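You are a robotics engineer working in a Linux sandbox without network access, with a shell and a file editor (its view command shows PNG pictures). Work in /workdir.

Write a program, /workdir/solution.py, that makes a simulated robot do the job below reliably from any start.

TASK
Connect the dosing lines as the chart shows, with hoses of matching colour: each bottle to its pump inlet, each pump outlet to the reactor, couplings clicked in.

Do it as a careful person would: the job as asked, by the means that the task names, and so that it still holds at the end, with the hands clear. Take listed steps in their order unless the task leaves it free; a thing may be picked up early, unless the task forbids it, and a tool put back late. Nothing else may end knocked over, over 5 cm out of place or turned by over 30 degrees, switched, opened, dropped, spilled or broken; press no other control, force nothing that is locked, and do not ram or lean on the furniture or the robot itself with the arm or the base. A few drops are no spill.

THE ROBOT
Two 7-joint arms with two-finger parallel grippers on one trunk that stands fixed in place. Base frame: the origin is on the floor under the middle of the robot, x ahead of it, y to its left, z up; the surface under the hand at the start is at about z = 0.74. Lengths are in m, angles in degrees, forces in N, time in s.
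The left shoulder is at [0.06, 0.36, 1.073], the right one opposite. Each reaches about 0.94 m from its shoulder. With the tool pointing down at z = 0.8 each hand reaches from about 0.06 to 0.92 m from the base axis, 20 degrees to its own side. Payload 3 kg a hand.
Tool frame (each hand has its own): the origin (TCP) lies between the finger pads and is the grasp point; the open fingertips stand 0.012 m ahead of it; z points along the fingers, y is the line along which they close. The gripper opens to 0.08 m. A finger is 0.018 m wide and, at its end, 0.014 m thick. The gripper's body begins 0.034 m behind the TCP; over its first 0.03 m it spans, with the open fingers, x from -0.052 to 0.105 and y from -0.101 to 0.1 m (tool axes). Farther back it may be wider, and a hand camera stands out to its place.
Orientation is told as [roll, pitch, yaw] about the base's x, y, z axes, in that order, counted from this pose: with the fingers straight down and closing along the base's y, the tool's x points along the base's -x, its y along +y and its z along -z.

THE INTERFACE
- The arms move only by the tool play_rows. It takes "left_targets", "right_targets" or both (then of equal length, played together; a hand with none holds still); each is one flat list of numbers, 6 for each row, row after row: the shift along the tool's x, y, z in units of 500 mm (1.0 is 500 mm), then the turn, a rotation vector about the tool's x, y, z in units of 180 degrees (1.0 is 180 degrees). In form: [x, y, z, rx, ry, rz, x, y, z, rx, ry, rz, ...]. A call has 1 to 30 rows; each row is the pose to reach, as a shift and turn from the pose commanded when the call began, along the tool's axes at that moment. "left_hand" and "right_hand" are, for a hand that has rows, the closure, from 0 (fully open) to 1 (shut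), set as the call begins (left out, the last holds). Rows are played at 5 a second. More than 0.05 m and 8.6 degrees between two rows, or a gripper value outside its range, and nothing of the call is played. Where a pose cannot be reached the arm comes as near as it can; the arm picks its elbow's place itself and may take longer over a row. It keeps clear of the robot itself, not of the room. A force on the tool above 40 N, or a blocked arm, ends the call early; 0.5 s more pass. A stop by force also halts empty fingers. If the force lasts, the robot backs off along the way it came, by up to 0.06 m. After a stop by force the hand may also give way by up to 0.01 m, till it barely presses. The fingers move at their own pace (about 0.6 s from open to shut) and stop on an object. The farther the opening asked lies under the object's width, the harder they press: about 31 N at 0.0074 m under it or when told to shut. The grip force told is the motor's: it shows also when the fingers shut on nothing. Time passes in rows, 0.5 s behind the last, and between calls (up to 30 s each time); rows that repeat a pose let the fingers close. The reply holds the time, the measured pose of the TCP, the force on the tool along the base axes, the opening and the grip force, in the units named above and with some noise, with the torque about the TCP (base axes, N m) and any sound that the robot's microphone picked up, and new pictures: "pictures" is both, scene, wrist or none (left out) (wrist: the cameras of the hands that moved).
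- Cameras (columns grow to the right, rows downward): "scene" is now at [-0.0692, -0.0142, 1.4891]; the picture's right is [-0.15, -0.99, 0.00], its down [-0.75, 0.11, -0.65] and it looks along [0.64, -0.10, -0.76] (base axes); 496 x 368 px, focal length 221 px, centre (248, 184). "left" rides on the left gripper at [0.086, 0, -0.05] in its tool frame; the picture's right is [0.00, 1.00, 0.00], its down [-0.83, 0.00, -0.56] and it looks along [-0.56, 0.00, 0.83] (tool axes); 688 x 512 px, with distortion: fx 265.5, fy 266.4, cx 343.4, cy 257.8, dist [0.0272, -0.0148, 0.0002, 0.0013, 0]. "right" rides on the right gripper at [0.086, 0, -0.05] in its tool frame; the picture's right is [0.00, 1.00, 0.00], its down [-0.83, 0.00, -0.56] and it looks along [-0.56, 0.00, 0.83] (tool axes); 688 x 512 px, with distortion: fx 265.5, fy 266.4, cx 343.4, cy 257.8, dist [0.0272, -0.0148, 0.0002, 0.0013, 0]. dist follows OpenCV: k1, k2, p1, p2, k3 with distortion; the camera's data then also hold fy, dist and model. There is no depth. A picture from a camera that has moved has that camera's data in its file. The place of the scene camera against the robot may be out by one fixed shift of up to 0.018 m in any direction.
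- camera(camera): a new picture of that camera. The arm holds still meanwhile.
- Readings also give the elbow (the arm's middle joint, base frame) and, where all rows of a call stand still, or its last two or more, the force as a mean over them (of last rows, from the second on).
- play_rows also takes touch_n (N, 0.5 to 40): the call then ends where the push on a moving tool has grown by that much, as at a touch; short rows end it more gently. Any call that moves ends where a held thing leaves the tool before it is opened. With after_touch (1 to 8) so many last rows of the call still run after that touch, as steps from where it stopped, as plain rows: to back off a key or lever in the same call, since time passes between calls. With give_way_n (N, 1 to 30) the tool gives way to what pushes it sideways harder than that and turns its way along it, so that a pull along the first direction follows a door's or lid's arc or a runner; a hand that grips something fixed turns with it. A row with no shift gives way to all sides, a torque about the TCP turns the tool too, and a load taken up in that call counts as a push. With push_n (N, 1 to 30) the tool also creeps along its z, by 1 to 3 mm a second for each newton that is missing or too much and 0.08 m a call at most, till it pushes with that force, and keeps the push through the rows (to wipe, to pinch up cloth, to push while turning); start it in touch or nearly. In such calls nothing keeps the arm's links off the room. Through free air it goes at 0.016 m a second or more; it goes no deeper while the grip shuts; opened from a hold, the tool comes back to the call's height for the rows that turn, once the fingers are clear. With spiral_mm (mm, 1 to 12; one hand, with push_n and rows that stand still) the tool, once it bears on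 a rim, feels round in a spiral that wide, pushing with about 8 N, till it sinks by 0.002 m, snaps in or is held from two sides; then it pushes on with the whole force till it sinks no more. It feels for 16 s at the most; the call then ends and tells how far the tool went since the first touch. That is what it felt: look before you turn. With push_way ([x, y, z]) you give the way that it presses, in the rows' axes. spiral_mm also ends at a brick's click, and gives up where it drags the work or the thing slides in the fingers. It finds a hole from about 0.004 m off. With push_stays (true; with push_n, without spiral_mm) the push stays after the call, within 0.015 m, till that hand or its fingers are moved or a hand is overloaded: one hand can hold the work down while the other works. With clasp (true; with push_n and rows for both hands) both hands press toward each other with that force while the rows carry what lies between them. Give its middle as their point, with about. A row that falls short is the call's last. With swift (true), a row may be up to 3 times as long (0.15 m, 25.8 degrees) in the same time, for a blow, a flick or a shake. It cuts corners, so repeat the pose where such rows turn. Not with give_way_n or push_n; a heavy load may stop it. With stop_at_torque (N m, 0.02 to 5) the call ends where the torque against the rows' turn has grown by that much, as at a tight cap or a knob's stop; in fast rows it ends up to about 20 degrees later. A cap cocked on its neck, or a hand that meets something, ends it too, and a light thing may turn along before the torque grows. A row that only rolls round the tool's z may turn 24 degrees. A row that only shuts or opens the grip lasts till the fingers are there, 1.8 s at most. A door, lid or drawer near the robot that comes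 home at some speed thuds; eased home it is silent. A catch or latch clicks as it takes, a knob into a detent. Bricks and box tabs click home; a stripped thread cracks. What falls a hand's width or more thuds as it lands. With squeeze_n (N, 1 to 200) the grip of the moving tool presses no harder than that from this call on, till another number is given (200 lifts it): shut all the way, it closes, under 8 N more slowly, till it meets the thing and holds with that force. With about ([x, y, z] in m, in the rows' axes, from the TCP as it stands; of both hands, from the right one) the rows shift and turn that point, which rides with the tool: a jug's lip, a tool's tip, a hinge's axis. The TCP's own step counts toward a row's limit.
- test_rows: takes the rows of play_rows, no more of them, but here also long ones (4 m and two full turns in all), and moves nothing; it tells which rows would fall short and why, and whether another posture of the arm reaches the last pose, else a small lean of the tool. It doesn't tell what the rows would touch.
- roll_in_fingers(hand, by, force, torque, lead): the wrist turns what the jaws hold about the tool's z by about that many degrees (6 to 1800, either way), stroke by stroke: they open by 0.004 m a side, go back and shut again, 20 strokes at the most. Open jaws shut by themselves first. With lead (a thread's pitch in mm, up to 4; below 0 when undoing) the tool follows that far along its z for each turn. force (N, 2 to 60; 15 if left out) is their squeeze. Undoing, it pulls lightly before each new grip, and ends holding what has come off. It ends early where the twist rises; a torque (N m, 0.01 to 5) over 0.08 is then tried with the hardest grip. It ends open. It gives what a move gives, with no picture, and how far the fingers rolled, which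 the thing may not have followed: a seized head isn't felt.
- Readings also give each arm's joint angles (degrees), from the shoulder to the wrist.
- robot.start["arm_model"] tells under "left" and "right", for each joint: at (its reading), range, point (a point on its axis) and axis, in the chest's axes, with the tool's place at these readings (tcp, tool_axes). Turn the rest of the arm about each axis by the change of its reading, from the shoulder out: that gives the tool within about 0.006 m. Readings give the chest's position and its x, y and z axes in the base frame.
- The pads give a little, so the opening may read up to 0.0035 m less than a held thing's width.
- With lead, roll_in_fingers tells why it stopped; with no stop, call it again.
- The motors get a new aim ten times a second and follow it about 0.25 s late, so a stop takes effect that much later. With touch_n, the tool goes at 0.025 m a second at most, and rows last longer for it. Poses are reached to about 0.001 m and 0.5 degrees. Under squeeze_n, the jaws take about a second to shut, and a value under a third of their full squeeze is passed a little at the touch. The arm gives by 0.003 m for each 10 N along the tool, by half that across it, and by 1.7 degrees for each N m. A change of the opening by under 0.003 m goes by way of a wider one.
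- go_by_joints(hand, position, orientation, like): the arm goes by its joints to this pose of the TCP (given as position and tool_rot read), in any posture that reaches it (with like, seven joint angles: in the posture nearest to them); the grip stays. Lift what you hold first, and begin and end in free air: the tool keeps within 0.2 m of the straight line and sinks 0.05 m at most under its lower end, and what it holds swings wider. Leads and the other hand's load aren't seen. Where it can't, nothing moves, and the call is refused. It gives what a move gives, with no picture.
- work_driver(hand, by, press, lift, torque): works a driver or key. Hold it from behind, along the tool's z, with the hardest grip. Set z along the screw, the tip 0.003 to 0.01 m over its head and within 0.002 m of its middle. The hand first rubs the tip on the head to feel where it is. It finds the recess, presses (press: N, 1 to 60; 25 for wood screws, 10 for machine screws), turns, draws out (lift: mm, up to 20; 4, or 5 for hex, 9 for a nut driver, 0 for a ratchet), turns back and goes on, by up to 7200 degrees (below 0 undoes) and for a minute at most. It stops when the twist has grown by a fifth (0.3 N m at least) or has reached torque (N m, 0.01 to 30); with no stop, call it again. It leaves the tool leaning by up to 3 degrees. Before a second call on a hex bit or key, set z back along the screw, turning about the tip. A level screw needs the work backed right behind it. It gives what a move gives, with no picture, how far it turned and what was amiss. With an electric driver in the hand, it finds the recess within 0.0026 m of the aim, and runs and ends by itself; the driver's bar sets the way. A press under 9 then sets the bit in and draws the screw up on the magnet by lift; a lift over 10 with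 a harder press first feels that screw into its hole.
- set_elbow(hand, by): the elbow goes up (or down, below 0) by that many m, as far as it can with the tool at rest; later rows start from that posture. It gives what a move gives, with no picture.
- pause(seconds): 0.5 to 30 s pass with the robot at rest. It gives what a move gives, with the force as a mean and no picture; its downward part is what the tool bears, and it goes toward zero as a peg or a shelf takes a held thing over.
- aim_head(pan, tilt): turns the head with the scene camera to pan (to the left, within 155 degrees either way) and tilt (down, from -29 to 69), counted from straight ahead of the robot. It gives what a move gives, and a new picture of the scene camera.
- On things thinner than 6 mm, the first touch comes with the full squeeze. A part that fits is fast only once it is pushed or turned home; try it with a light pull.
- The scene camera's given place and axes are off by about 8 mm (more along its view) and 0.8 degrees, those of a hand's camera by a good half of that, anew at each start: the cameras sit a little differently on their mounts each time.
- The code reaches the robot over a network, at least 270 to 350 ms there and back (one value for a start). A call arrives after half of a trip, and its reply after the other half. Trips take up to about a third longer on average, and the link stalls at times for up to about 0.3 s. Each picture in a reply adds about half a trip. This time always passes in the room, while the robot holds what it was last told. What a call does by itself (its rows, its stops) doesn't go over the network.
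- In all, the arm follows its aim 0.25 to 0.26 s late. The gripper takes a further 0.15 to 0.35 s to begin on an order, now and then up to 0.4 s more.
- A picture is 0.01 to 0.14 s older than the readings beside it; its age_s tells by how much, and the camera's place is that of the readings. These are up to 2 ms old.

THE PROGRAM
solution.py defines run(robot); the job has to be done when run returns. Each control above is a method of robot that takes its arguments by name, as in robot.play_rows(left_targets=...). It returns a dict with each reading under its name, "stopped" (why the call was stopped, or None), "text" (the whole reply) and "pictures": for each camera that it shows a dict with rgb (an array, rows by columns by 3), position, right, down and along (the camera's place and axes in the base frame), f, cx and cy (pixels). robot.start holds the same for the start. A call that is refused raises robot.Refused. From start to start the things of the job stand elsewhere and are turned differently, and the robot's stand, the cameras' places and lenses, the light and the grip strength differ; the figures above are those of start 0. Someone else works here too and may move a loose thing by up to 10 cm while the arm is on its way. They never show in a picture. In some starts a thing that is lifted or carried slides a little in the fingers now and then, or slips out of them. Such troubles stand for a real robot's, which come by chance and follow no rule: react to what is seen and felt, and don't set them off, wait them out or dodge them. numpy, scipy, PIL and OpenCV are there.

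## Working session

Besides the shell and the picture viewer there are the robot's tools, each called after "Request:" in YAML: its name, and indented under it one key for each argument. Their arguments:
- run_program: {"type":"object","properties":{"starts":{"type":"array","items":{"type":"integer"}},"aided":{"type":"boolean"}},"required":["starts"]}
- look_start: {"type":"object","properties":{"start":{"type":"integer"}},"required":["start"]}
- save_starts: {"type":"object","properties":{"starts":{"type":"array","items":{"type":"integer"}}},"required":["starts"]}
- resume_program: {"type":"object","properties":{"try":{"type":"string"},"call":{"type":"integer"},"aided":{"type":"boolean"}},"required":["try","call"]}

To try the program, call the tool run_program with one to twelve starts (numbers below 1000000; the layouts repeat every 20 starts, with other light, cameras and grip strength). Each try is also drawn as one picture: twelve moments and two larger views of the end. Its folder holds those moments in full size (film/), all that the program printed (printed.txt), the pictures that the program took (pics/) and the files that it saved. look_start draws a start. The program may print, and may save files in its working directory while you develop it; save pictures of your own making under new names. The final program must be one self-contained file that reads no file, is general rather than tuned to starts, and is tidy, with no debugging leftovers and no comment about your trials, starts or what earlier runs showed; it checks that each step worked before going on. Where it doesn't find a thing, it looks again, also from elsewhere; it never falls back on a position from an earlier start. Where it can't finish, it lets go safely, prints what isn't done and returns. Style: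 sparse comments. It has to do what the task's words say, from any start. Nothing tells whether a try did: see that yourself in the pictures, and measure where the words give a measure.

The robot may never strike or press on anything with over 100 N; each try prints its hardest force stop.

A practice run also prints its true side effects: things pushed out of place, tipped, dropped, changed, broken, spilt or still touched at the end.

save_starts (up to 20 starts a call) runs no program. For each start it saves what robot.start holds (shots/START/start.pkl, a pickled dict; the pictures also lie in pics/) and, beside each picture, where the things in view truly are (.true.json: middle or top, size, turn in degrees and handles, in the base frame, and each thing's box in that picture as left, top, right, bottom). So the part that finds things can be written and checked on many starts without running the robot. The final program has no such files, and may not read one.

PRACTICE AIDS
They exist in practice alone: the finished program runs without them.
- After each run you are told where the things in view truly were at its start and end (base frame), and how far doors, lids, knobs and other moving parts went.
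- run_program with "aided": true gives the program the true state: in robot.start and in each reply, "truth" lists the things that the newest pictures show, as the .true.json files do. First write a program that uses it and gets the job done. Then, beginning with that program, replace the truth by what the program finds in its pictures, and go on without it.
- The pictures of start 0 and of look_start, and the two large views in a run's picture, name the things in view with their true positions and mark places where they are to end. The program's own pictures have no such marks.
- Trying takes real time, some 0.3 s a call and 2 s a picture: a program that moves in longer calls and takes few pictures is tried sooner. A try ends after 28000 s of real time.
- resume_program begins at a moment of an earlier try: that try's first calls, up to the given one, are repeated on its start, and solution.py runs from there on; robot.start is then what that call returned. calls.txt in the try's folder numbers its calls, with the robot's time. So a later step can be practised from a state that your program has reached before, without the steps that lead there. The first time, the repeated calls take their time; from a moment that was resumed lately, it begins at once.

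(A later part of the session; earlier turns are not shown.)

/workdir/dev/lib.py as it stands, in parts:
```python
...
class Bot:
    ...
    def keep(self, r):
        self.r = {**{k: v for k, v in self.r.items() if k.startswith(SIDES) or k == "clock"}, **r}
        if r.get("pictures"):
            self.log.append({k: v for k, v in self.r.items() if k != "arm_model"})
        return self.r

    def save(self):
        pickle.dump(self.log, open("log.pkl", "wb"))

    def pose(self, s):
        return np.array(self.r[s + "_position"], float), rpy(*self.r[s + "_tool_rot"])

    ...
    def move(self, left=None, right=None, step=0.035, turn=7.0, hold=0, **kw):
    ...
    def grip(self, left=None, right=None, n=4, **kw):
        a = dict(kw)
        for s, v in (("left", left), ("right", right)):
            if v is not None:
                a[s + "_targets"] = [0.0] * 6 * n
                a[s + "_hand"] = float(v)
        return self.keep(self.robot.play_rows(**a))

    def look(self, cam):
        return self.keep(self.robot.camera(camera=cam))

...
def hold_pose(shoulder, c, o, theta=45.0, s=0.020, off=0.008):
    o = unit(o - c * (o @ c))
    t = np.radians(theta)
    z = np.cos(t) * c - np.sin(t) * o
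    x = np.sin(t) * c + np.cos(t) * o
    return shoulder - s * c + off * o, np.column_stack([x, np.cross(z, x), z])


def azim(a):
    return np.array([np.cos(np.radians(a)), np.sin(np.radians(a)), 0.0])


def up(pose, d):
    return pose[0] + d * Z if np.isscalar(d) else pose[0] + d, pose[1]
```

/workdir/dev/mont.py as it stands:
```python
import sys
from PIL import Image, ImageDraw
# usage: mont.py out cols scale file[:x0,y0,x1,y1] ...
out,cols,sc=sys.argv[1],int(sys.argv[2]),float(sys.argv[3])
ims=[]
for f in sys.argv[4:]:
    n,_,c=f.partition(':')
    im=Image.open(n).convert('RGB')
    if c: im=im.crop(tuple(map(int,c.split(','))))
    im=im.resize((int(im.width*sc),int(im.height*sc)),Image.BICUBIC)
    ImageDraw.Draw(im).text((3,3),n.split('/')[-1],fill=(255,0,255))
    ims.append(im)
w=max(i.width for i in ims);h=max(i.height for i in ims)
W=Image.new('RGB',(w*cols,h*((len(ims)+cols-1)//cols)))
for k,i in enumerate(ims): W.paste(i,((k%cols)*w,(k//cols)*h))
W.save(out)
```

```bash
cd /workdir; R=$(ls -d runs/* | tail -1); head -4 $R/printed.txt | cut -c1-330; ls $R/pics | grep png | tr '\n' ' '; python3 dev/mont.py dev/a.png 2 0.9 $(ls $R/pics/*_left.png | tail -2) $(ls $R/pics/*scene.png | tail -1) $(ls $R/pics/*.png | tail -1)
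```

```text
--- at tube
clock: 8.4 | left_position: [0.5012, 0.2104, 0.759] | left_tool_rot: [0.2, 0.0, -92.8] | left_contact_force: [-0.8, -0.8, -0.2] | left_finger_gap: 0.0277 | left_grasp_force: 0.2 | left_joint angles: [17.6, 25.7, 0.8, 141.5, -1.8, 12.6, -72.7] | right_position: [0.4572, -0.1068, 0.9547] | right_tool_rot: [0.0, -44.9, 74.8] | righ
--- gripped
clock: 11.7 | left_position: [0.5012, 0.2105, 0.7591] | left_tool_rot: [0.2, 0.0, -92.8] | left_contact_force: [-0.8, 0.5, 0.8] | left_mean force: [0.09, 0.09, -0.12] | left_finger_gap: 0.005 | left_grasp_force: 16.5 | left_joint angles: [17.6, 25.7, 0.8, 141.5, -1.8, 12.6, -72.7] | right_position: [0.4573, -0.1068, 0.9546] | ri
000_left.png 000_right.png 000_scene.png 002_left.png 002_right.png 004_left.png 005_left.png 006_left.png 006_scene.png 007_right.png 008_right.png 009_right.png 010_right.png 011_right.png 012_right.png 013_right.png 014_right.png 017_right.png 018_right.png 019_right.png 020_right.png 
```

View /workdir/dev/a.png

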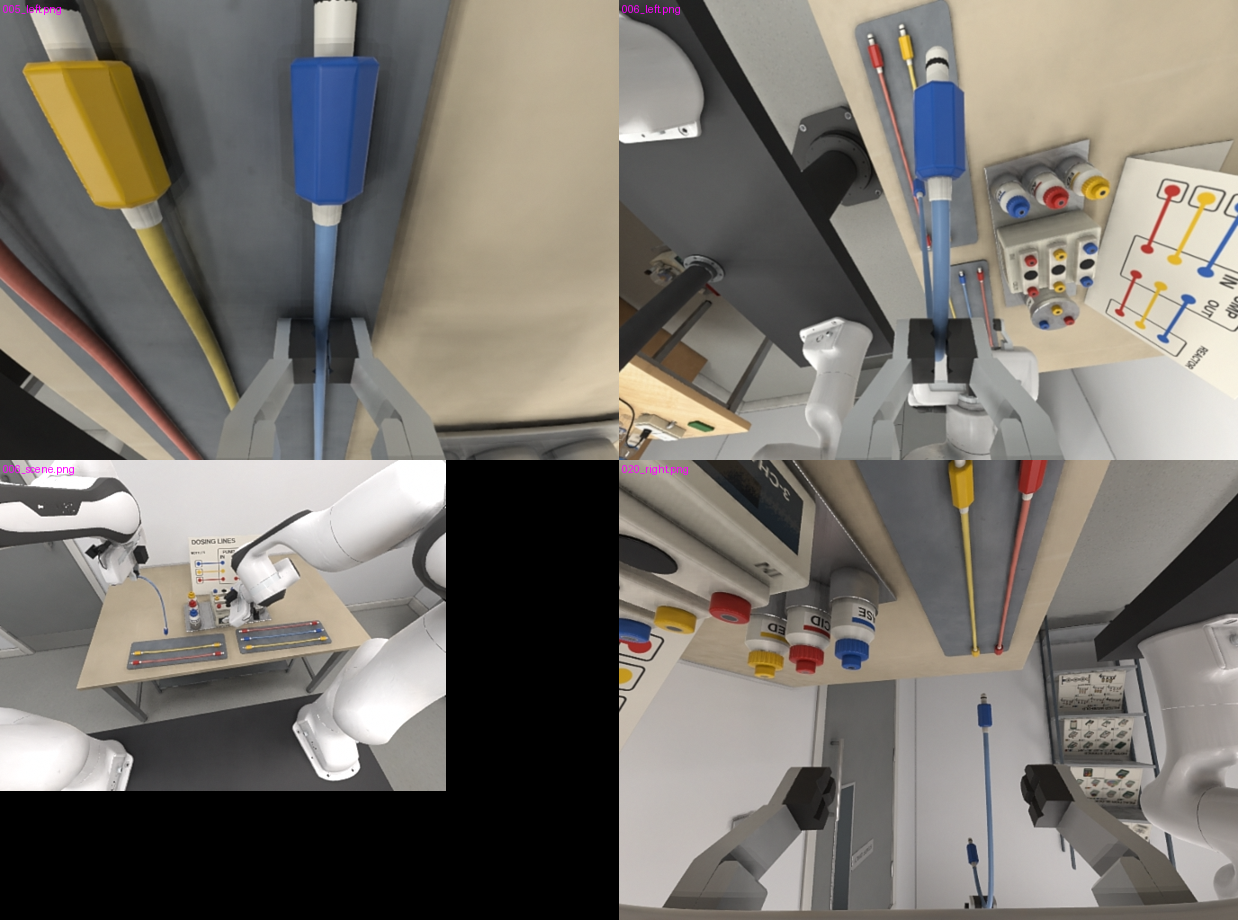

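```bash
cd /workdir
cat > dev/e6.py <<'E'


def coup(b, name):
    return sorted([(np.array(t["centre"]).tolist(), t.get("tilt"), t["yaw"]) for t in b.r["truth"] if t["name"] == name + " coupling" and t["centre"][2] > 0.77], key=lambda k: k[0][2])


def take(b, s, az):
    b.look(s)
    k = coup(b, "blue")
    print(k)
    g = hold_pose(np.array(k[0][0]) - 0.007 * Z, -Z, azim(az), s=0.025)
    b.move(**{s: up(g, 0.05 * azim(az)), s + "_hand": 0.5}, pictures="wrist")
    b.move(**{s: g}, step=0.012, pictures="wrist")
    print(coup(b, "blue"))
    b.grip(**{s: 1.0}, squeeze_n=200, pictures="both")
    print(coup(b, "blue"), b.r[s + "_position"], b.r[s + "_finger_gap"], b.r[s + "_grasp_force"], b.r[s + "_joint angles"])


def run(robot):
    b = Bot(robot)
    b.keep(robot.pause(seconds=0.5))
    take(b, "right", 255)
    b.grip(left=0.5)
    w = hold_pose(np.array([0.46, 0.16, 0.93]), -Z, azim(105), s=0.025)
    b.move(left=[up(b.pose("left"), np.array([0, 0.08, 0.06]))], pictures="scene")
    h = hold_pose(np.array([0.46, -0.15, 1.12]), -Z, azim(255), s=0.025)
    b.move(right=h, left=up(w, np.array([0, 0.1, 0.1])), step=0.02, pictures="scene")
    b.move(left=w, hold=10, pictures="both")
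    print(coup(b, "blue"))
    b.keep(robot.pause(seconds=3))
    take(b, "left", 105)
    b.save()
E
cat dev/lib.py dev/e6.py > solution.py; cat > dev/last.sh <<'E'
R=$(ls -d /workdir/runs/* | tail -1); echo $R
E
```

```text
(no output)
```

Request:
resume_program:
  try: "runs/008_start0"
  call: 18
  aided: true

```text
start 0: the program ran to its end; ended at 61 s after 14 calls; force stops 0; side effects: dp blue hose0 a is still touched; dp blue hose0 b is still touched; picture: runs/009_start0/film.png
truly, at the start (base frame, m): red hose middle [0.404, 0.118, 0.75]; red coupling middle [0.411, 0.297, 0.754], turned 132.0 degrees; red coupling middle [0.396, -0.062, 0.754], turned 130.0 degrees; yellow hose middle [0.451, 0.116, 0.75]; yellow coupling middle [0.458, 0.295, 0.754], turned 132.0 degrees; yellow coupling middle [0.443, -0.064, 0.754], turned 130.0 degrees; blue hose middle [0.498, 0.114, 0.75]; blue coupling middle [0.505, 0.294, 0.754], turned 132.0 degrees; blue coupling middle [0.49, -0.066, 0.754], turned 130.0 degrees; yellow hose middle [0.402, -0.371, 0.75]; yellow coupling middle [0.407, -0.191, 0.754], turned 133.0 degrees; yellow coupling middle [0.396, -0.551, 0.754], turned 131.0 degrees; blue hose middle [0.449, -0.372, 0.75]; blue coupling middle [0.454, -0.192, 0.754], turned 133.0 degrees; blue coupling middle [0.443, -0.552, 0.754], turned 131.0 degrees; red hose middle [0.496, -0.374, 0.75]
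truly, at the end (base frame, m): red hose middle [0.404, 0.118, 0.75]; red coupling middle [0.411, 0.297, 0.754], turned 133.0 degrees; red coupling middle [0.396, -0.062, 0.754], turned 129.0 degrees; yellow hose middle [0.451, 0.116, 0.75]; yellow coupling middle [0.458, 0.295, 0.754], turned 130.0 degrees; yellow coupling middle [0.443, -0.064, 0.754], turned 131.0 degrees; blue hose middle [0.479, -0.088, 1.062]; blue coupling middle [0.486, -0.07, 0.889], turned -110.0 degrees; blue coupling middle [0.461, -0.149, 1.125], turned -100.0 degrees; yellow hose middle [0.402, -0.371, 0.75]; yellow coupling middle [0.407, -0.191, 0.754], turned 133.0 degrees; yellow coupling middle [0.396, -0.551, 0.754], turned 131.0 degrees; blue hose middle [0.449, -0.372, 0.75]; blue coupling middle [0.454, -0.192, 0.754], turned 133.0 degrees; blue coupling middle [0.443, -0.552, 0.754], turned 131.0 degrees; red hose middle [0.496, -0.374, 0.75]
[([0.441, 0.097, 0.899], 1, -99.0), ([0.479, 0.243, 1.113], 55, -113.0)]
[([0.441, 0.097, 0.899], 1, -99.0), ([0.479, 0.243, 1.113], 55, -113.0)]
[([0.441, 0.097, 0.898], 1, -100.0), ([0.479, 0.243, 1.113], 55, -113.0)] [0.4387, 0.0892, 0.9182] 0.0147 30.7 [52.2, 14.8, -0.3, 128.2, 109.0, 17.6, -126.6]
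[([0.485, -0.069, 0.893], 2, -110.0), ([0.461, -0.149, 1.125], 0, -100.0)]
[([0.485, -0.069, 0.893], 2, -110.0), ([0.461, -0.149, 1.125], 0, -100.0)]
[([0.485, -0.069, 0.89], 2, -110.0), ([0.461, -0.149, 1.126], 0, -100.0)]
[([0.486, -0.07, 0.889], 1, -110.0), ([0.461, -0.149, 1.125], 0, -100.0)] [0.484, -0.0619, 0.9101] 0.0148 30.4 [54.0, 17.1, -8.7, 126.7, 102.8, 22.7, -123.9]
```

```bash
cd /workdir; R=$(sh dev/last.sh); ls $R/pics | grep png | tr '\n' ' '; cat $R/calls.txt | tail -3
```

```text
022_right.png 024_right.png 025_right.png 027_right.png 028_right.png 028_scene.png 030_scene.png 031_scene.png 032_left.png 032_scene.png 034_left.png 035_left.png 037_left.png 038_left.png 038_scene.png 30 55.1 s play_rows
31 57.1 s play_rows
32 60.3 s play_rows
```

```bash
cd /workdir; ls; ls dev runs; cat dev/lib.py
```

```text
dev
pics
runs
shots
solution.py
start0
dev:
a.png
b.png
c.png
cal0.pkl
e1.py
e2.py
e3.py
e4.py
e5.py
e6.py
kin.py
last.sh
layouts.pkl
lib.py
mont.py
scenes0.png
scenes1.png
t1.py
t2.py
t3.py
t4.py
t5.py
t6.py
tri0.py
vis.py

runs:
002_start1
003_start0
004_start0
005_start0
006_start0
007_start0
008_start0
009_start0
import pickle
import numpy as np
import cv2
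from scipy import ndimage
from scipy.optimize import least_squares
from scipy.spatial.transform import Rotation as Rot

R0 = np.diag([-1.0, 1.0, -1.0])
SIDES = ("left", "right")
X, Y, Z = np.eye(3)


def unit(v):
    return np.asarray(v, float) / np.linalg.norm(v)


def rot(axis, deg):
    return Rot.from_rotvec(unit(axis) * np.radians(deg)).as_matrix()


def rpy(r, p, y):
    return Rot.from_euler("xyz", [r, p, y], degrees=True).as_matrix() @ R0


def angle(A, B):
    return np.degrees(Rot.from_matrix(A.T @ B).magnitude())


def between(a, b, t):
    w = Rot.from_matrix(a[1].T @ b[1]).as_rotvec()
    return a[0] + t * (b[0] - a[0]), a[1] @ Rot.from_rotvec(t * w).as_matrix()


def frame(az, tilt):
    """Camera side toward azimuth az; tilt > 0 leans the wrist toward the camera side."""
    return rot(Z, az - 180) @ rot(Y, -tilt) @ R0


def view(target, az, tilt, dist):
    A = frame(az, tilt)
    cam = np.array(target) - dist * (A @ unit([-0.56, 0, 0.83]))
    return cam - A @ np.array([0.086, 0, -0.05]), A


class Bot:
    def __init__(self, robot):
        self.robot = robot
        self.r = robot.start
        self.log = []
        self.keep(robot.start)

    def keep(self, r):
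        self.r = {**{k: v for k, v in self.r.items() if k.startswith(SIDES) or k == "clock"}, **r}
        if r.get("pictures"):
            self.log.append({k: v for k, v in self.r.items() if k != "arm_model"})
        return self.r

    def save(self):
        pickle.dump(self.log, open("log.pkl", "wb"))

    def pose(self, s):
        return np.array(self.r[s + "_position"], float), rpy(*self.r[s + "_tool_rot"])

    def rows(self, s, poses):
        p0, A = self.pose(s)
        out = []
        for p, B in poses:
            out += list(A.T @ (p - p0) / 0.5) + list(Rot.from_matrix(A.T @ B).as_rotvec() / np.pi)
        return [float(v) for v in out]

    def move(self, left=None, right=None, step=0.035, turn=7.0, hold=0, **kw):
        goal = {s: g for s, g in (("left", left), ("right", right)) if g is not None}
        goal = {s: [(np.array(p, float), B) for p, B in (g if isinstance(g, list) else [g])] for s, g in goal.items()}
        m = max(len(g) for g in goal.values())
        last = {s: self.pose(s) for s in goal}
        path = {s: [] for s in goal}
        for i in range(m):
            nxt = {s: g[min(i, len(g) - 1)] for s, g in goal.items()}
            n = max(int(np.ceil(max(np.linalg.norm(nxt[s][0] - last[s][0]) / step, angle(nxt[s][1], last[s][1]) / turn, 1e-6))) for s in goal)
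            for s in goal:
                path[s] += [between(last[s], nxt[s], (k + 1) / n) for k in range(n)]
            last = nxt
        for s in goal:
            path[s] += [last[s]] * hold
        n = len(next(iter(path.values())))
        pics = kw.pop("pictures", None)
        size = int(np.ceil(n / np.ceil(n / 22)))
        for i in range(0, n, size):
            a = dict(kw)
            if pics and i + size >= n:
                a["pictures"] = pics
            for s in goal:
                a[s + "_targets"] = self.rows(s, path[s][i:i + size])
            r = self.keep(self.robot.play_rows(**a))
            if r["stopped"]:
                print("STOPPED", r["stopped"][:90])
                return r
            if any(np.linalg.norm(self.pose(s)[0] - path[s][min(i + size, n) - 1][0]) > 0.008 for s in goal):
                print("FELL SHORT", r["text"][:300])
                break
        for s in goal:
            p, A = self.pose(s)
            e = (np.linalg.norm(p - last[s][0]), angle(A, last[s][1]))
            if e[0] > 0.003 or e[1] > 1.5:
                print("  short", s, np.round(e, 4))
        return self.r

    def grip(self, left=None, right=None, n=4, **kw):
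        a = dict(kw)
        for s, v in (("left", left), ("right", right)):
            if v is not None:
                a[s + "_targets"] = [0.0] * 6 * n
                a[s + "_hand"] = float(v)
        return self.keep(self.robot.play_rows(**a))

    def look(self, cam):
        return self.keep(self.robot.camera(camera=cam))

    def show(self, tag=""):
        print("---", tag)
        skip = ("chest", "head", "elbow", "allow", "moment")
        print(" | ".join(l for l in self.r["text"].split("\n") if not any(k in l for k in skip)))


def hold_pose(shoulder, c, o, theta=45.0, s=0.020, off=0.008):
    o = unit(o - c * (o @ c))
    t = np.radians(theta)
    z = np.cos(t) * c - np.sin(t) * o
    x = np.sin(t) * c + np.cos(t) * o
    return shoulder - s * c + off * o, np.column_stack([x, np.cross(z, x), z])


def azim(a):
    return np.array([np.cos(np.radians(a)), np.sin(np.radians(a)), 0.0])


def up(pose, d):
    return pose[0] + d * Z if np.isscalar(d) else pose[0] + d, pose[1]
```

```bash
cd /workdir; cat dev/vis.py; cat dev/t2.py; cat dev/e5.py; cat dev/e6.py; cat dev/kin.py; cat runs/009_start0/calls.txt; ls runs/009_start0/pics
```

```text
COLOURS = ("red", "yellow", "blue")
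HUES = {"red": (0, 16), "yellow": (47, 12), "blue": (216, 16)}


class View:
    """A picture with its camera; fix is the mount's error in camera axes (shift, turn)."""

    def __init__(self, pic, fix=None):
        self.rgb = np.asarray(pic["rgb"])
        self.K = np.array([[pic["f"], 0, pic["cx"]], [0, pic.get("fy", pic["f"]), pic["cy"]], [0, 0, 1.0]])
        self.dist = np.array(pic.get("dist", np.zeros(5)), float)
        axes = np.column_stack([pic["right"], pic["down"], pic["along"]])
        self.told = np.array(pic["position"], float), Rot.from_matrix(axes).as_matrix()
        self.mount(np.zeros(6) if fix is None else fix)
        hsv = cv2.cvtColor(self.rgb.astype(np.float32) / 255, cv2.COLOR_RGB2HSV)
        self.hue, self.sat, self.val = hsv[..., 0], hsv[..., 1], hsv[..., 2]

    def mount(self, fix):
        self.p = self.told[0] + self.told[1] @ fix[:3]
        self.R = self.told[1] @ Rot.from_rotvec(fix[3:]).as_matrix()

    def project(self, pts):
        c = (np.atleast_2d(pts) - self.p) @ self.R
        x, y = (c[:, :2] / np.maximum(c[:, 2:], 1e-3)).T
        k1, k2, p1, p2, k3 = self.dist
        r2 = np.minimum(x * x + y * y, 3.0)
        g = 1 + r2 * (k1 + r2 * (k2 + r2 * k3))
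        u = x * g + 2 * p1 * x * y + p2 * (r2 + 2 * x * x)
        v = y * g + p1 * (r2 + 2 * y * y) + 2 * p2 * x * y
        return np.column_stack([self.K[0, 0] * u + self.K[0, 2], self.K[1, 1] * v + self.K[1, 2]]) - PIX

    def rays(self, uv):
        n = cv2.undistortPoints(np.reshape(uv, (-1, 1, 2)).astype(float) + PIX, self.K, self.dist)[:, 0]
        d = np.column_stack([n, np.ones(len(n))]) @ self.R.T
        return d / np.linalg.norm(d, axis=1, keepdims=True)

    def on_level(self, uv, z):
        d = self.rays(uv)
        return self.p + d * ((z - self.p[2]) / np.minimum(d[:, 2:], -1e-3))

    def mask(self, colour, sat):
        mid, half = HUES[colour]
        return (np.abs((self.hue - mid + 180) % 360 - 180) < half) & (self.sat > sat) & (self.val > 0.12)


PIX = 0.5


def find_bores(v):
    """Grey spots that are wholly ringed by a port's colour: (colour, pixel, area)."""
    out = []
    chroma = v.sat * v.val
    for colour in COLOURS:
        m = v.mask(colour, 0.5)
        holes, n = ndimage.label(ndimage.binary_fill_holes(m) & ~m)
        for i, box in enumerate(ndimage.find_objects(holes)):
            box = tuple(slice(max(s.start - 4, 0), s.stop + 4) for s in box)
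            hole = holes[box] == i + 1
            if hole.sum() < 6 or v.sat[box][hole].min() > 0.38:
                continue
            inner = ndimage.binary_dilation(hole, iterations=2)
            ring = inner & ~ndimage.binary_dilation(hole)
            w = np.clip(1 - chroma[box] / np.median(chroma[box][ring]), 0, 1)
            w = np.clip((w - 0.2) / 0.5, 0, 1) * inner
            if w.sum() < 4:
                continue
            r, c = ndimage.center_of_mass(w)
            out.append((colour, np.array([c + box[1].start, r + box[0].start]), w.sum()))
    return out
exec(open('dev/lib.py').read()); exec(open('dev/vis.py').read())
log=pickle.load(open('runs/006_start0/log.pkl','rb'))
for PIX in (0.0,0.5):
  views=[(c,View(p)) for r in log for c,p in r['pictures'].items() if c!='scene']
  pts=[];obs=[]
  for vi,(c,v) in enumerate(views):
    for col,uv,a in find_bores(v):
        P=v.on_level(uv,0.852)[0]
        for i,(cc,Q) in enumerate(pts):
            if cc==col and np.linalg.norm(P-Q)<0.025: break
        else: pts.append((col,P)); i=len(pts)-1
        obs.append((vi,i,uv,a))
  cnt=np.bincount([o[1] for o in obs]); print(cnt)
  obs=[o for o in obs if cnt[o[1]]>2]
  def res(x):
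    for c,v in views: v.mount(x[:6] if c=='left' else x[6:12])
    P=x[12:].reshape(-1,3)
    r=[(views[vi][1].project(P[i])[0]-uv) for vi,i,uv,a in obs]
    return np.concatenate([np.ravel(r)/0.3,x[:12]/np.tile([.005]*3+[.01]*3,2)])
  s=least_squares(res,np.concatenate([np.zeros(12)]+[p for c,p in pts]),loss='soft_l1',x_scale=0.001)
  r=res(s.x)[:-12].reshape(-1,2)*0.3
  print('PIX',PIX,'rms',np.sqrt((r**2).mean()),'max',np.abs(r).max(),len(obs)); print(s.x[:12].reshape(2,6).round(4))
for (c,_),p,n in zip(pts,s.x[12:].reshape(-1,3),cnt):
    if n>2: print(c,p.round(4),n)
for vi in range(len(views)):
    k=[j for j,o in enumerate(obs) if o[0]==vi]; print(vi,views[vi][0],len(k),r[k].mean(0).round(2),r[k].std(0).round(2))
P=s.x[12:].reshape(-1,3)
print('bore diam',np.round([2*np.sqrt(a/np.pi/abs(unit(P[i]-views[vi][1].p)[2])*( unit(P[i]-views[vi][1].p)@views[vi][1].R[:,2])**3)*np.linalg.norm(P[i]-views[vi][1].p)/266 for vi,i,uv,a in obs][::8],4))
pickle.dump((s.x[:12].reshape(2,6),[(c,p) for (c,_),p,n in zip(pts,P,cnt) if n>2]),open('dev/cal0.pkl','wb'))


def coup(b, name):
    return [(np.array(t["centre"]).tolist(), t.get("tilt"), t["yaw"]) for t in b.r["truth"] if t["name"] == name + " coupling" and t["centre"][2] > 0.77]


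def run(robot):
    b = Bot(robot)
    g = (np.array([0.502, 0.21, 0.7595]), frame(87.6, 0))
    w = hold_pose(np.array([0.46, -0.10, 0.93]), -Z, azim(255), s=0.025)
    b.move(left=up(g, 0.15), right=[([0.5, -0.2, 1.1], frame(255, 0)), up(w, 0.1)], left_hand=0.65)
    b.move(left=up(g, 0.04), right=w, pictures="wrist")
    b.move(left=g, step=0.015, pictures="wrist")
    b.show("at tube")
    b.grip(left=1.0, squeeze_n=15, pictures="wrist")
    b.show("gripped")
    b.move(left=[up(g, np.array([0, 0, 0.1])), ([0.46, 0.17, 1.15], frame(75, 0))], step=0.02, pictures="both")
    b.show("held")
    for i in range(8):
        b.look("right")
        print(coup(b, "blue"))
    b.keep(robot.pause(seconds=3))
    for i in range(4):
        b.look("right")
        print(coup(b, "blue"))
    b.save()


def coup(b, name):
    return sorted([(np.array(t["centre"]).tolist(), t.get("tilt"), t["yaw"]) for t in b.r["truth"] if t["name"] == name + " coupling" and t["centre"][2] > 0.77], key=lambda k: k[0][2])


def take(b, s, az):
    b.look(s)
    k = coup(b, "blue")
    print(k)
    g = hold_pose(np.array(k[0][0]) - 0.007 * Z, -Z, azim(az), s=0.025)
    b.move(**{s: up(g, 0.05 * azim(az)), s + "_hand": 0.5}, pictures="wrist")
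    b.move(**{s: g}, step=0.012, pictures="wrist")
    print(coup(b, "blue"))
    b.grip(**{s: 1.0}, squeeze_n=200, pictures="both")
    print(coup(b, "blue"), b.r[s + "_position"], b.r[s + "_finger_gap"], b.r[s + "_grasp_force"], b.r[s + "_joint angles"])


def run(robot):
    b = Bot(robot)
    b.keep(robot.pause(seconds=0.5))
    take(b, "right", 255)
    b.grip(left=0.5)
    w = hold_pose(np.array([0.46, 0.16, 0.93]), -Z, azim(105), s=0.025)
    b.move(left=[up(b.pose("left"), np.array([0, 0.08, 0.06]))], pictures="scene")
    h = hold_pose(np.array([0.46, -0.15, 1.12]), -Z, azim(255), s=0.025)
    b.move(right=h, left=up(w, np.array([0, 0.1, 0.1])), step=0.02, pictures="scene")
    b.move(left=w, hold=10, pictures="both")
    print(coup(b, "blue"))
    b.keep(robot.pause(seconds=3))
    take(b, "left", 105)
    b.save()


class Arm:
    """Kinematics of one arm, used to choose postures well inside the joint ranges."""

    def __init__(self, model, chest):
        self.q0 = np.radians(model["at"])
        self.lo, self.hi = np.radians(model["range"]).T
        self.axes = [unit(a) for a in model["axis"]]
        self.points = np.array(model["point"]) + chest
        self.tcp = np.array(model["tcp"]) + chest
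        self.tool = Rot.from_matrix(np.array(model["tool_axes"]).T).as_matrix()

    def forward(self, q):
        """Tool position, tool axes, the joints' points and their axes."""
        A, t, points, axes = np.eye(3), np.zeros(3), [], []
        turns = Rot.from_rotvec(np.array(self.axes) * (q - self.q0)[:, None]).as_matrix()
        for axis, point, B in zip(self.axes, self.points, turns):
            points.append(A @ point + t)
            axes.append(A @ axis)
            A = A @ B
            t = points[-1] - A @ point
        return A @ self.tcp + t, A @ self.tool, np.array(points), np.array(axes)

    def solve(self, pose, q, pull=0.0, steps=40):
        q = np.array(q, float)
        for _ in range(steps):
            p, A, points, axes = self.forward(q)
            e = np.concatenate([pose[0] - p, 0.3 * Rot.from_matrix(pose[1] @ A.T).as_rotvec()])
            J = np.vstack([np.cross(axes, p - points).T, 0.3 * axes.T])
            inv = J.T @ np.linalg.inv(J @ J.T + 1e-4 * np.eye(6))
            free = np.clip(0.35 - (q - self.lo), 0, None) - np.clip(0.35 - (self.hi - q), 0, None)
            free[2] -= 0.15 * (q[2] - 0.2)
            dq = inv @ e + pull * (np.eye(7) - inv @ J) @ free
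            q = np.clip(q + dq * min(1, 0.3 / max(np.abs(dq).max(), 1e-9)), self.lo, self.hi)
        p, A = self.forward(q)[:2]
        return q, np.linalg.norm(p - pose[0]) + 0.005 * angle(A, pose[1])

    def margin(self, q):
        return np.degrees(min((q - self.lo).min(), (self.hi - q).min()))
1 4.9 s play_rows
2 6.6 s play_rows
3 7.9 s play_rows
4 11.1 s play_rows
5 16.4 s play_rows
6 17.1 s camera
7 17.6 s camera
8 18.1 s camera
9 18.7 s camera
10 19.2 s camera
11 19.7 s camera
12 20.3 s camera
13 20.8 s camera
14 24.9 s pause
15 25.1 s camera
16 25.6 s camera
17 26.1 s camera
18 26.7 s camera
19 28.2 s pause
20 28.6 s camera
21 30.6 s play_rows
22 32.7 s play_rows
23 34.9 s play_rows
24 37.4 s play_rows
25 38.9 s play_rows
26 43.5 s play_rows
27 47.5 s play_rows
28 51.7 s pause
29 52.1 s camera
30 55.1 s play_rows
31 57.1 s play_rows
32 60.3 s play_rows
022_right.json
022_right.png
024_right.json
024_right.png
025_right.json
025_right.png
027_right.json
027_right.png
028_right.json
028_right.png
028_scene.json
028_scene.png
030_scene.json
030_scene.png
031_scene.json
031_scene.png
032_left.json
032_left.png
032_scene.json
032_scene.png
034_left.json
034_left.png
035_left.json
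035_left.png
037_left.json
037_left.png
038_left.json
038_left.png
038_scene.json
038_scene.png
```

```bash
cd /workdir; python3 dev/mont.py dev/a.png 2 1 runs/009_start0/pics/034_left.png runs/009_start0/pics/035_left.png runs/009_start0/pics/038_left.png runs/009_start0/pics/038_scene.png; cat runs/009_start0/printed.txt; cat dev/mont.py
```

```text
[([0.441, 0.097, 0.899], 1, -99.0), ([0.479, 0.243, 1.113], 55, -113.0)]
[([0.441, 0.097, 0.899], 1, -99.0), ([0.479, 0.243, 1.113], 55, -113.0)]
[([0.441, 0.097, 0.898], 1, -100.0), ([0.479, 0.243, 1.113], 55, -113.0)] [0.4387, 0.0892, 0.9182] 0.0147 30.7 [52.2, 14.8, -0.3, 128.2, 109.0, 17.6, -126.6]
[([0.485, -0.069, 0.893], 2, -110.0), ([0.461, -0.149, 1.125], 0, -100.0)]
[([0.485, -0.069, 0.893], 2, -110.0), ([0.461, -0.149, 1.125], 0, -100.0)]
[([0.485, -0.069, 0.89], 2, -110.0), ([0.461, -0.149, 1.126], 0, -100.0)]
[([0.486, -0.07, 0.889], 1, -110.0), ([0.461, -0.149, 1.125], 0, -100.0)] [0.484, -0.0619, 0.9101] 0.0148 30.4 [54.0, 17.1, -8.7, 126.7, 102.8, 22.7, -123.9]
import sys
from PIL import Image, ImageDraw
# usage: mont.py out cols scale file[:x0,y0,x1,y1] ...
out,cols,sc=sys.argv[1],int(sys.argv[2]),float(sys.argv[3])
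ims=[]
for f in sys.argv[4:]:
    n,_,c=f.partition(':')
    im=Image.open(n).convert('RGB')
    if c: im=im.crop(tuple(map(int,c.split(','))))
    im=im.resize((int(im.width*sc),int(im.height*sc)),Image.BICUBIC)
    ImageDraw.Draw(im).text((3,3),n.split('/')[-1],fill=(255,0,255))
    ims.append(im)
w=max(i.width for i in ims);h=max(i.height for i in ims)
W=Image.new('RGB',(w*cols,h*((len(ims)+cols-1)//cols)))
for k,i in enumerate(ims): W.paste(i,((k%cols)*w,(k//cols)*h))
W.save(out)
```

View /workdir/dev/a.png

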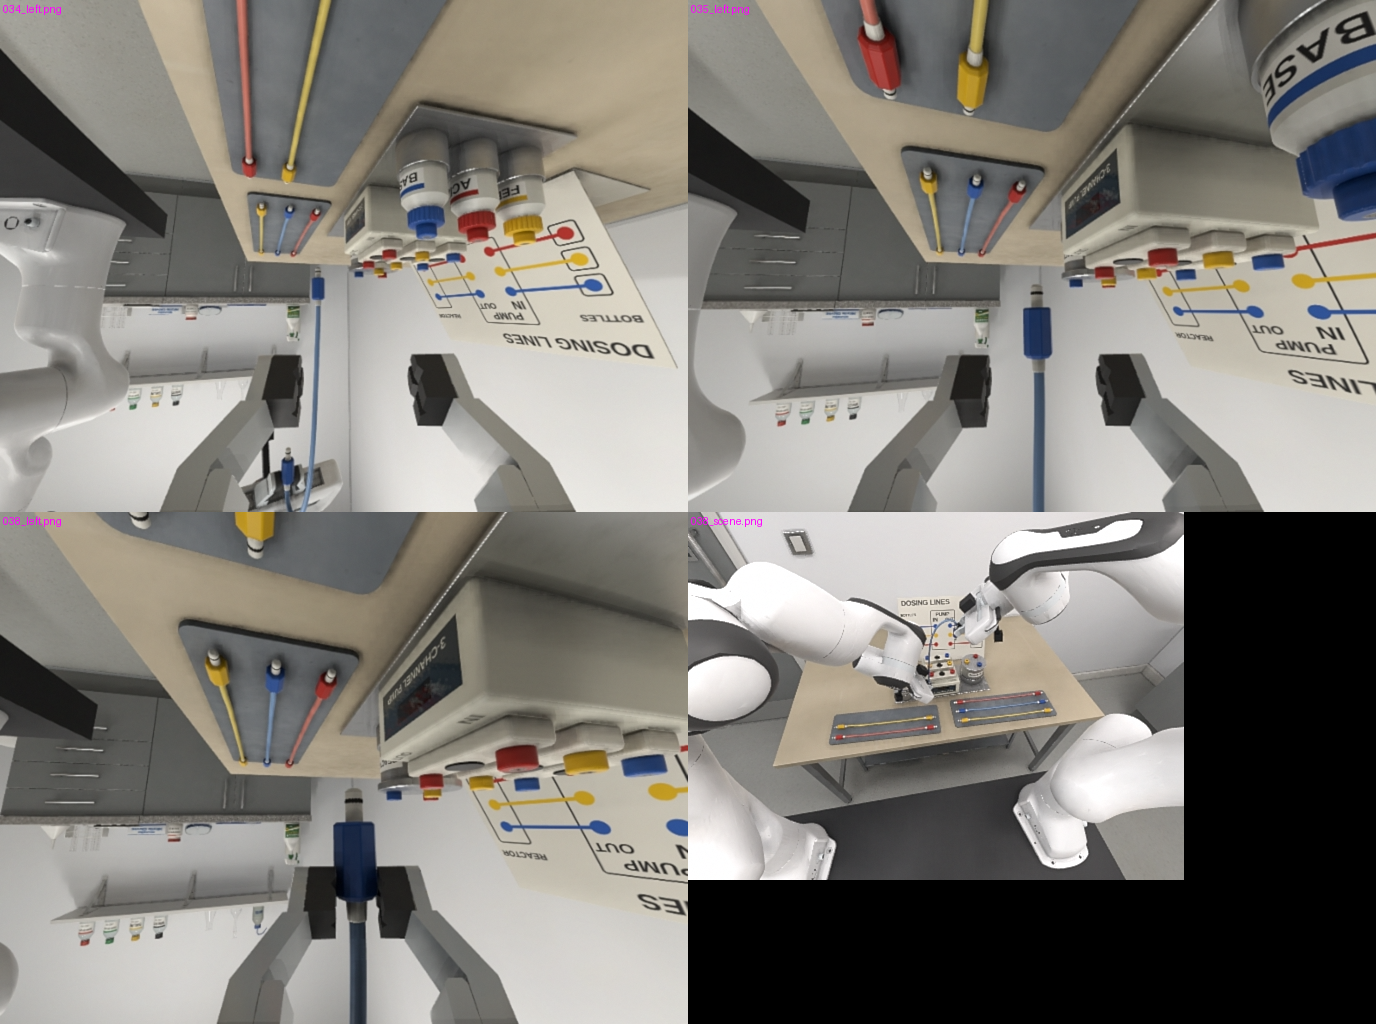

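```bash
cd /workdir; cat > dev/e7.py <<'EOF'


def coup(b, name):
    return sorted([(np.array(t["centre"]).tolist(), t.get("tilt"), t["yaw"]) for t in b.r["truth"] if t["name"] == name + " coupling" and t["centre"][2] > 0.77], key=lambda k: k[0][2])


def brief(b, s, tag):
    print(tag, b.r["clock"], b.r[s + "_position"], b.r[s + "_tool_rot"], "F", b.r[s + "_contact_force"], "M", b.r[s + "_moment"], b.r[s + "_finger_gap"], b.r["stopped"], b.r[s + "_joint angles"])
    for l in b.r["text"].split("\n"):
        if "sound" in l.lower() or "click" in l.lower() or "heard" in l.lower():
            print("   >>", l)


def run(robot):
    b = Bot(robot)
    b.keep(robot.pause(seconds=0.5))
    b.look("scene")
    k = coup(b, "blue")
    print(k)
    inhand = {}
    for s, kk in zip(("left", "right"), k):
        p, A = b.pose(s)
        inhand[s] = A.T @ (np.array(kk[0]) - 0.007 * Z - p)
        print(s, inhand[s])

    def at(s, pt, az):
        A = hold_pose(np.zeros(3), -Z, azim(az))[1]
        return np.array(pt) - A @ inhand[s], A

    pin = np.array([0.7034, -0.0905, 0.8533])
    bot = np.array([0.5813, 0.0271, 0.8544])
    b.move(left=[at("left", [0.48, 0.03, 0.97], 105), at("left", bot + [-0.02, 0.03, 0.1], 100)], right=[at("right", [0.5, -0.14, 1.02], 245), at("right", pin + [0, 0, 0.1], 208)], step=0.025, pictures="both")
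    brief(b, "right", "above")
    brief(b, "left", "above")
    b.move(right=at("right", pin + [0, 0, 0.03], 208), step=0.02, hold=3, pictures="both")
    brief(b, "right", "near")
    print(coup(b, "blue"))
    b.move(right=at("right", pin + [0, 0, 0.018], 208), step=0.01, hold=3, pictures="wrist")
    brief(b, "right", "nearer")
    for h in (0.014, 0.011, 0.008, 0.006, 0.004, 0.002, 0.0, -0.002, -0.004):
        b.move(right=at("right", pin + [0, 0, h], 208), step=0.002, hold=3, pictures="wrist" if h in (0.011, 0.004, -0.004) else None)
        brief(b, "right", "h %.3f" % h)
        if b.r["right_contact_force"][2] > 25:
            break
    b.look("scene")
    print(coup(b, "blue"))
    b.save()
EOF
cat dev/lib.py dev/e7.py > solution.py
```

```text
(no output)
```

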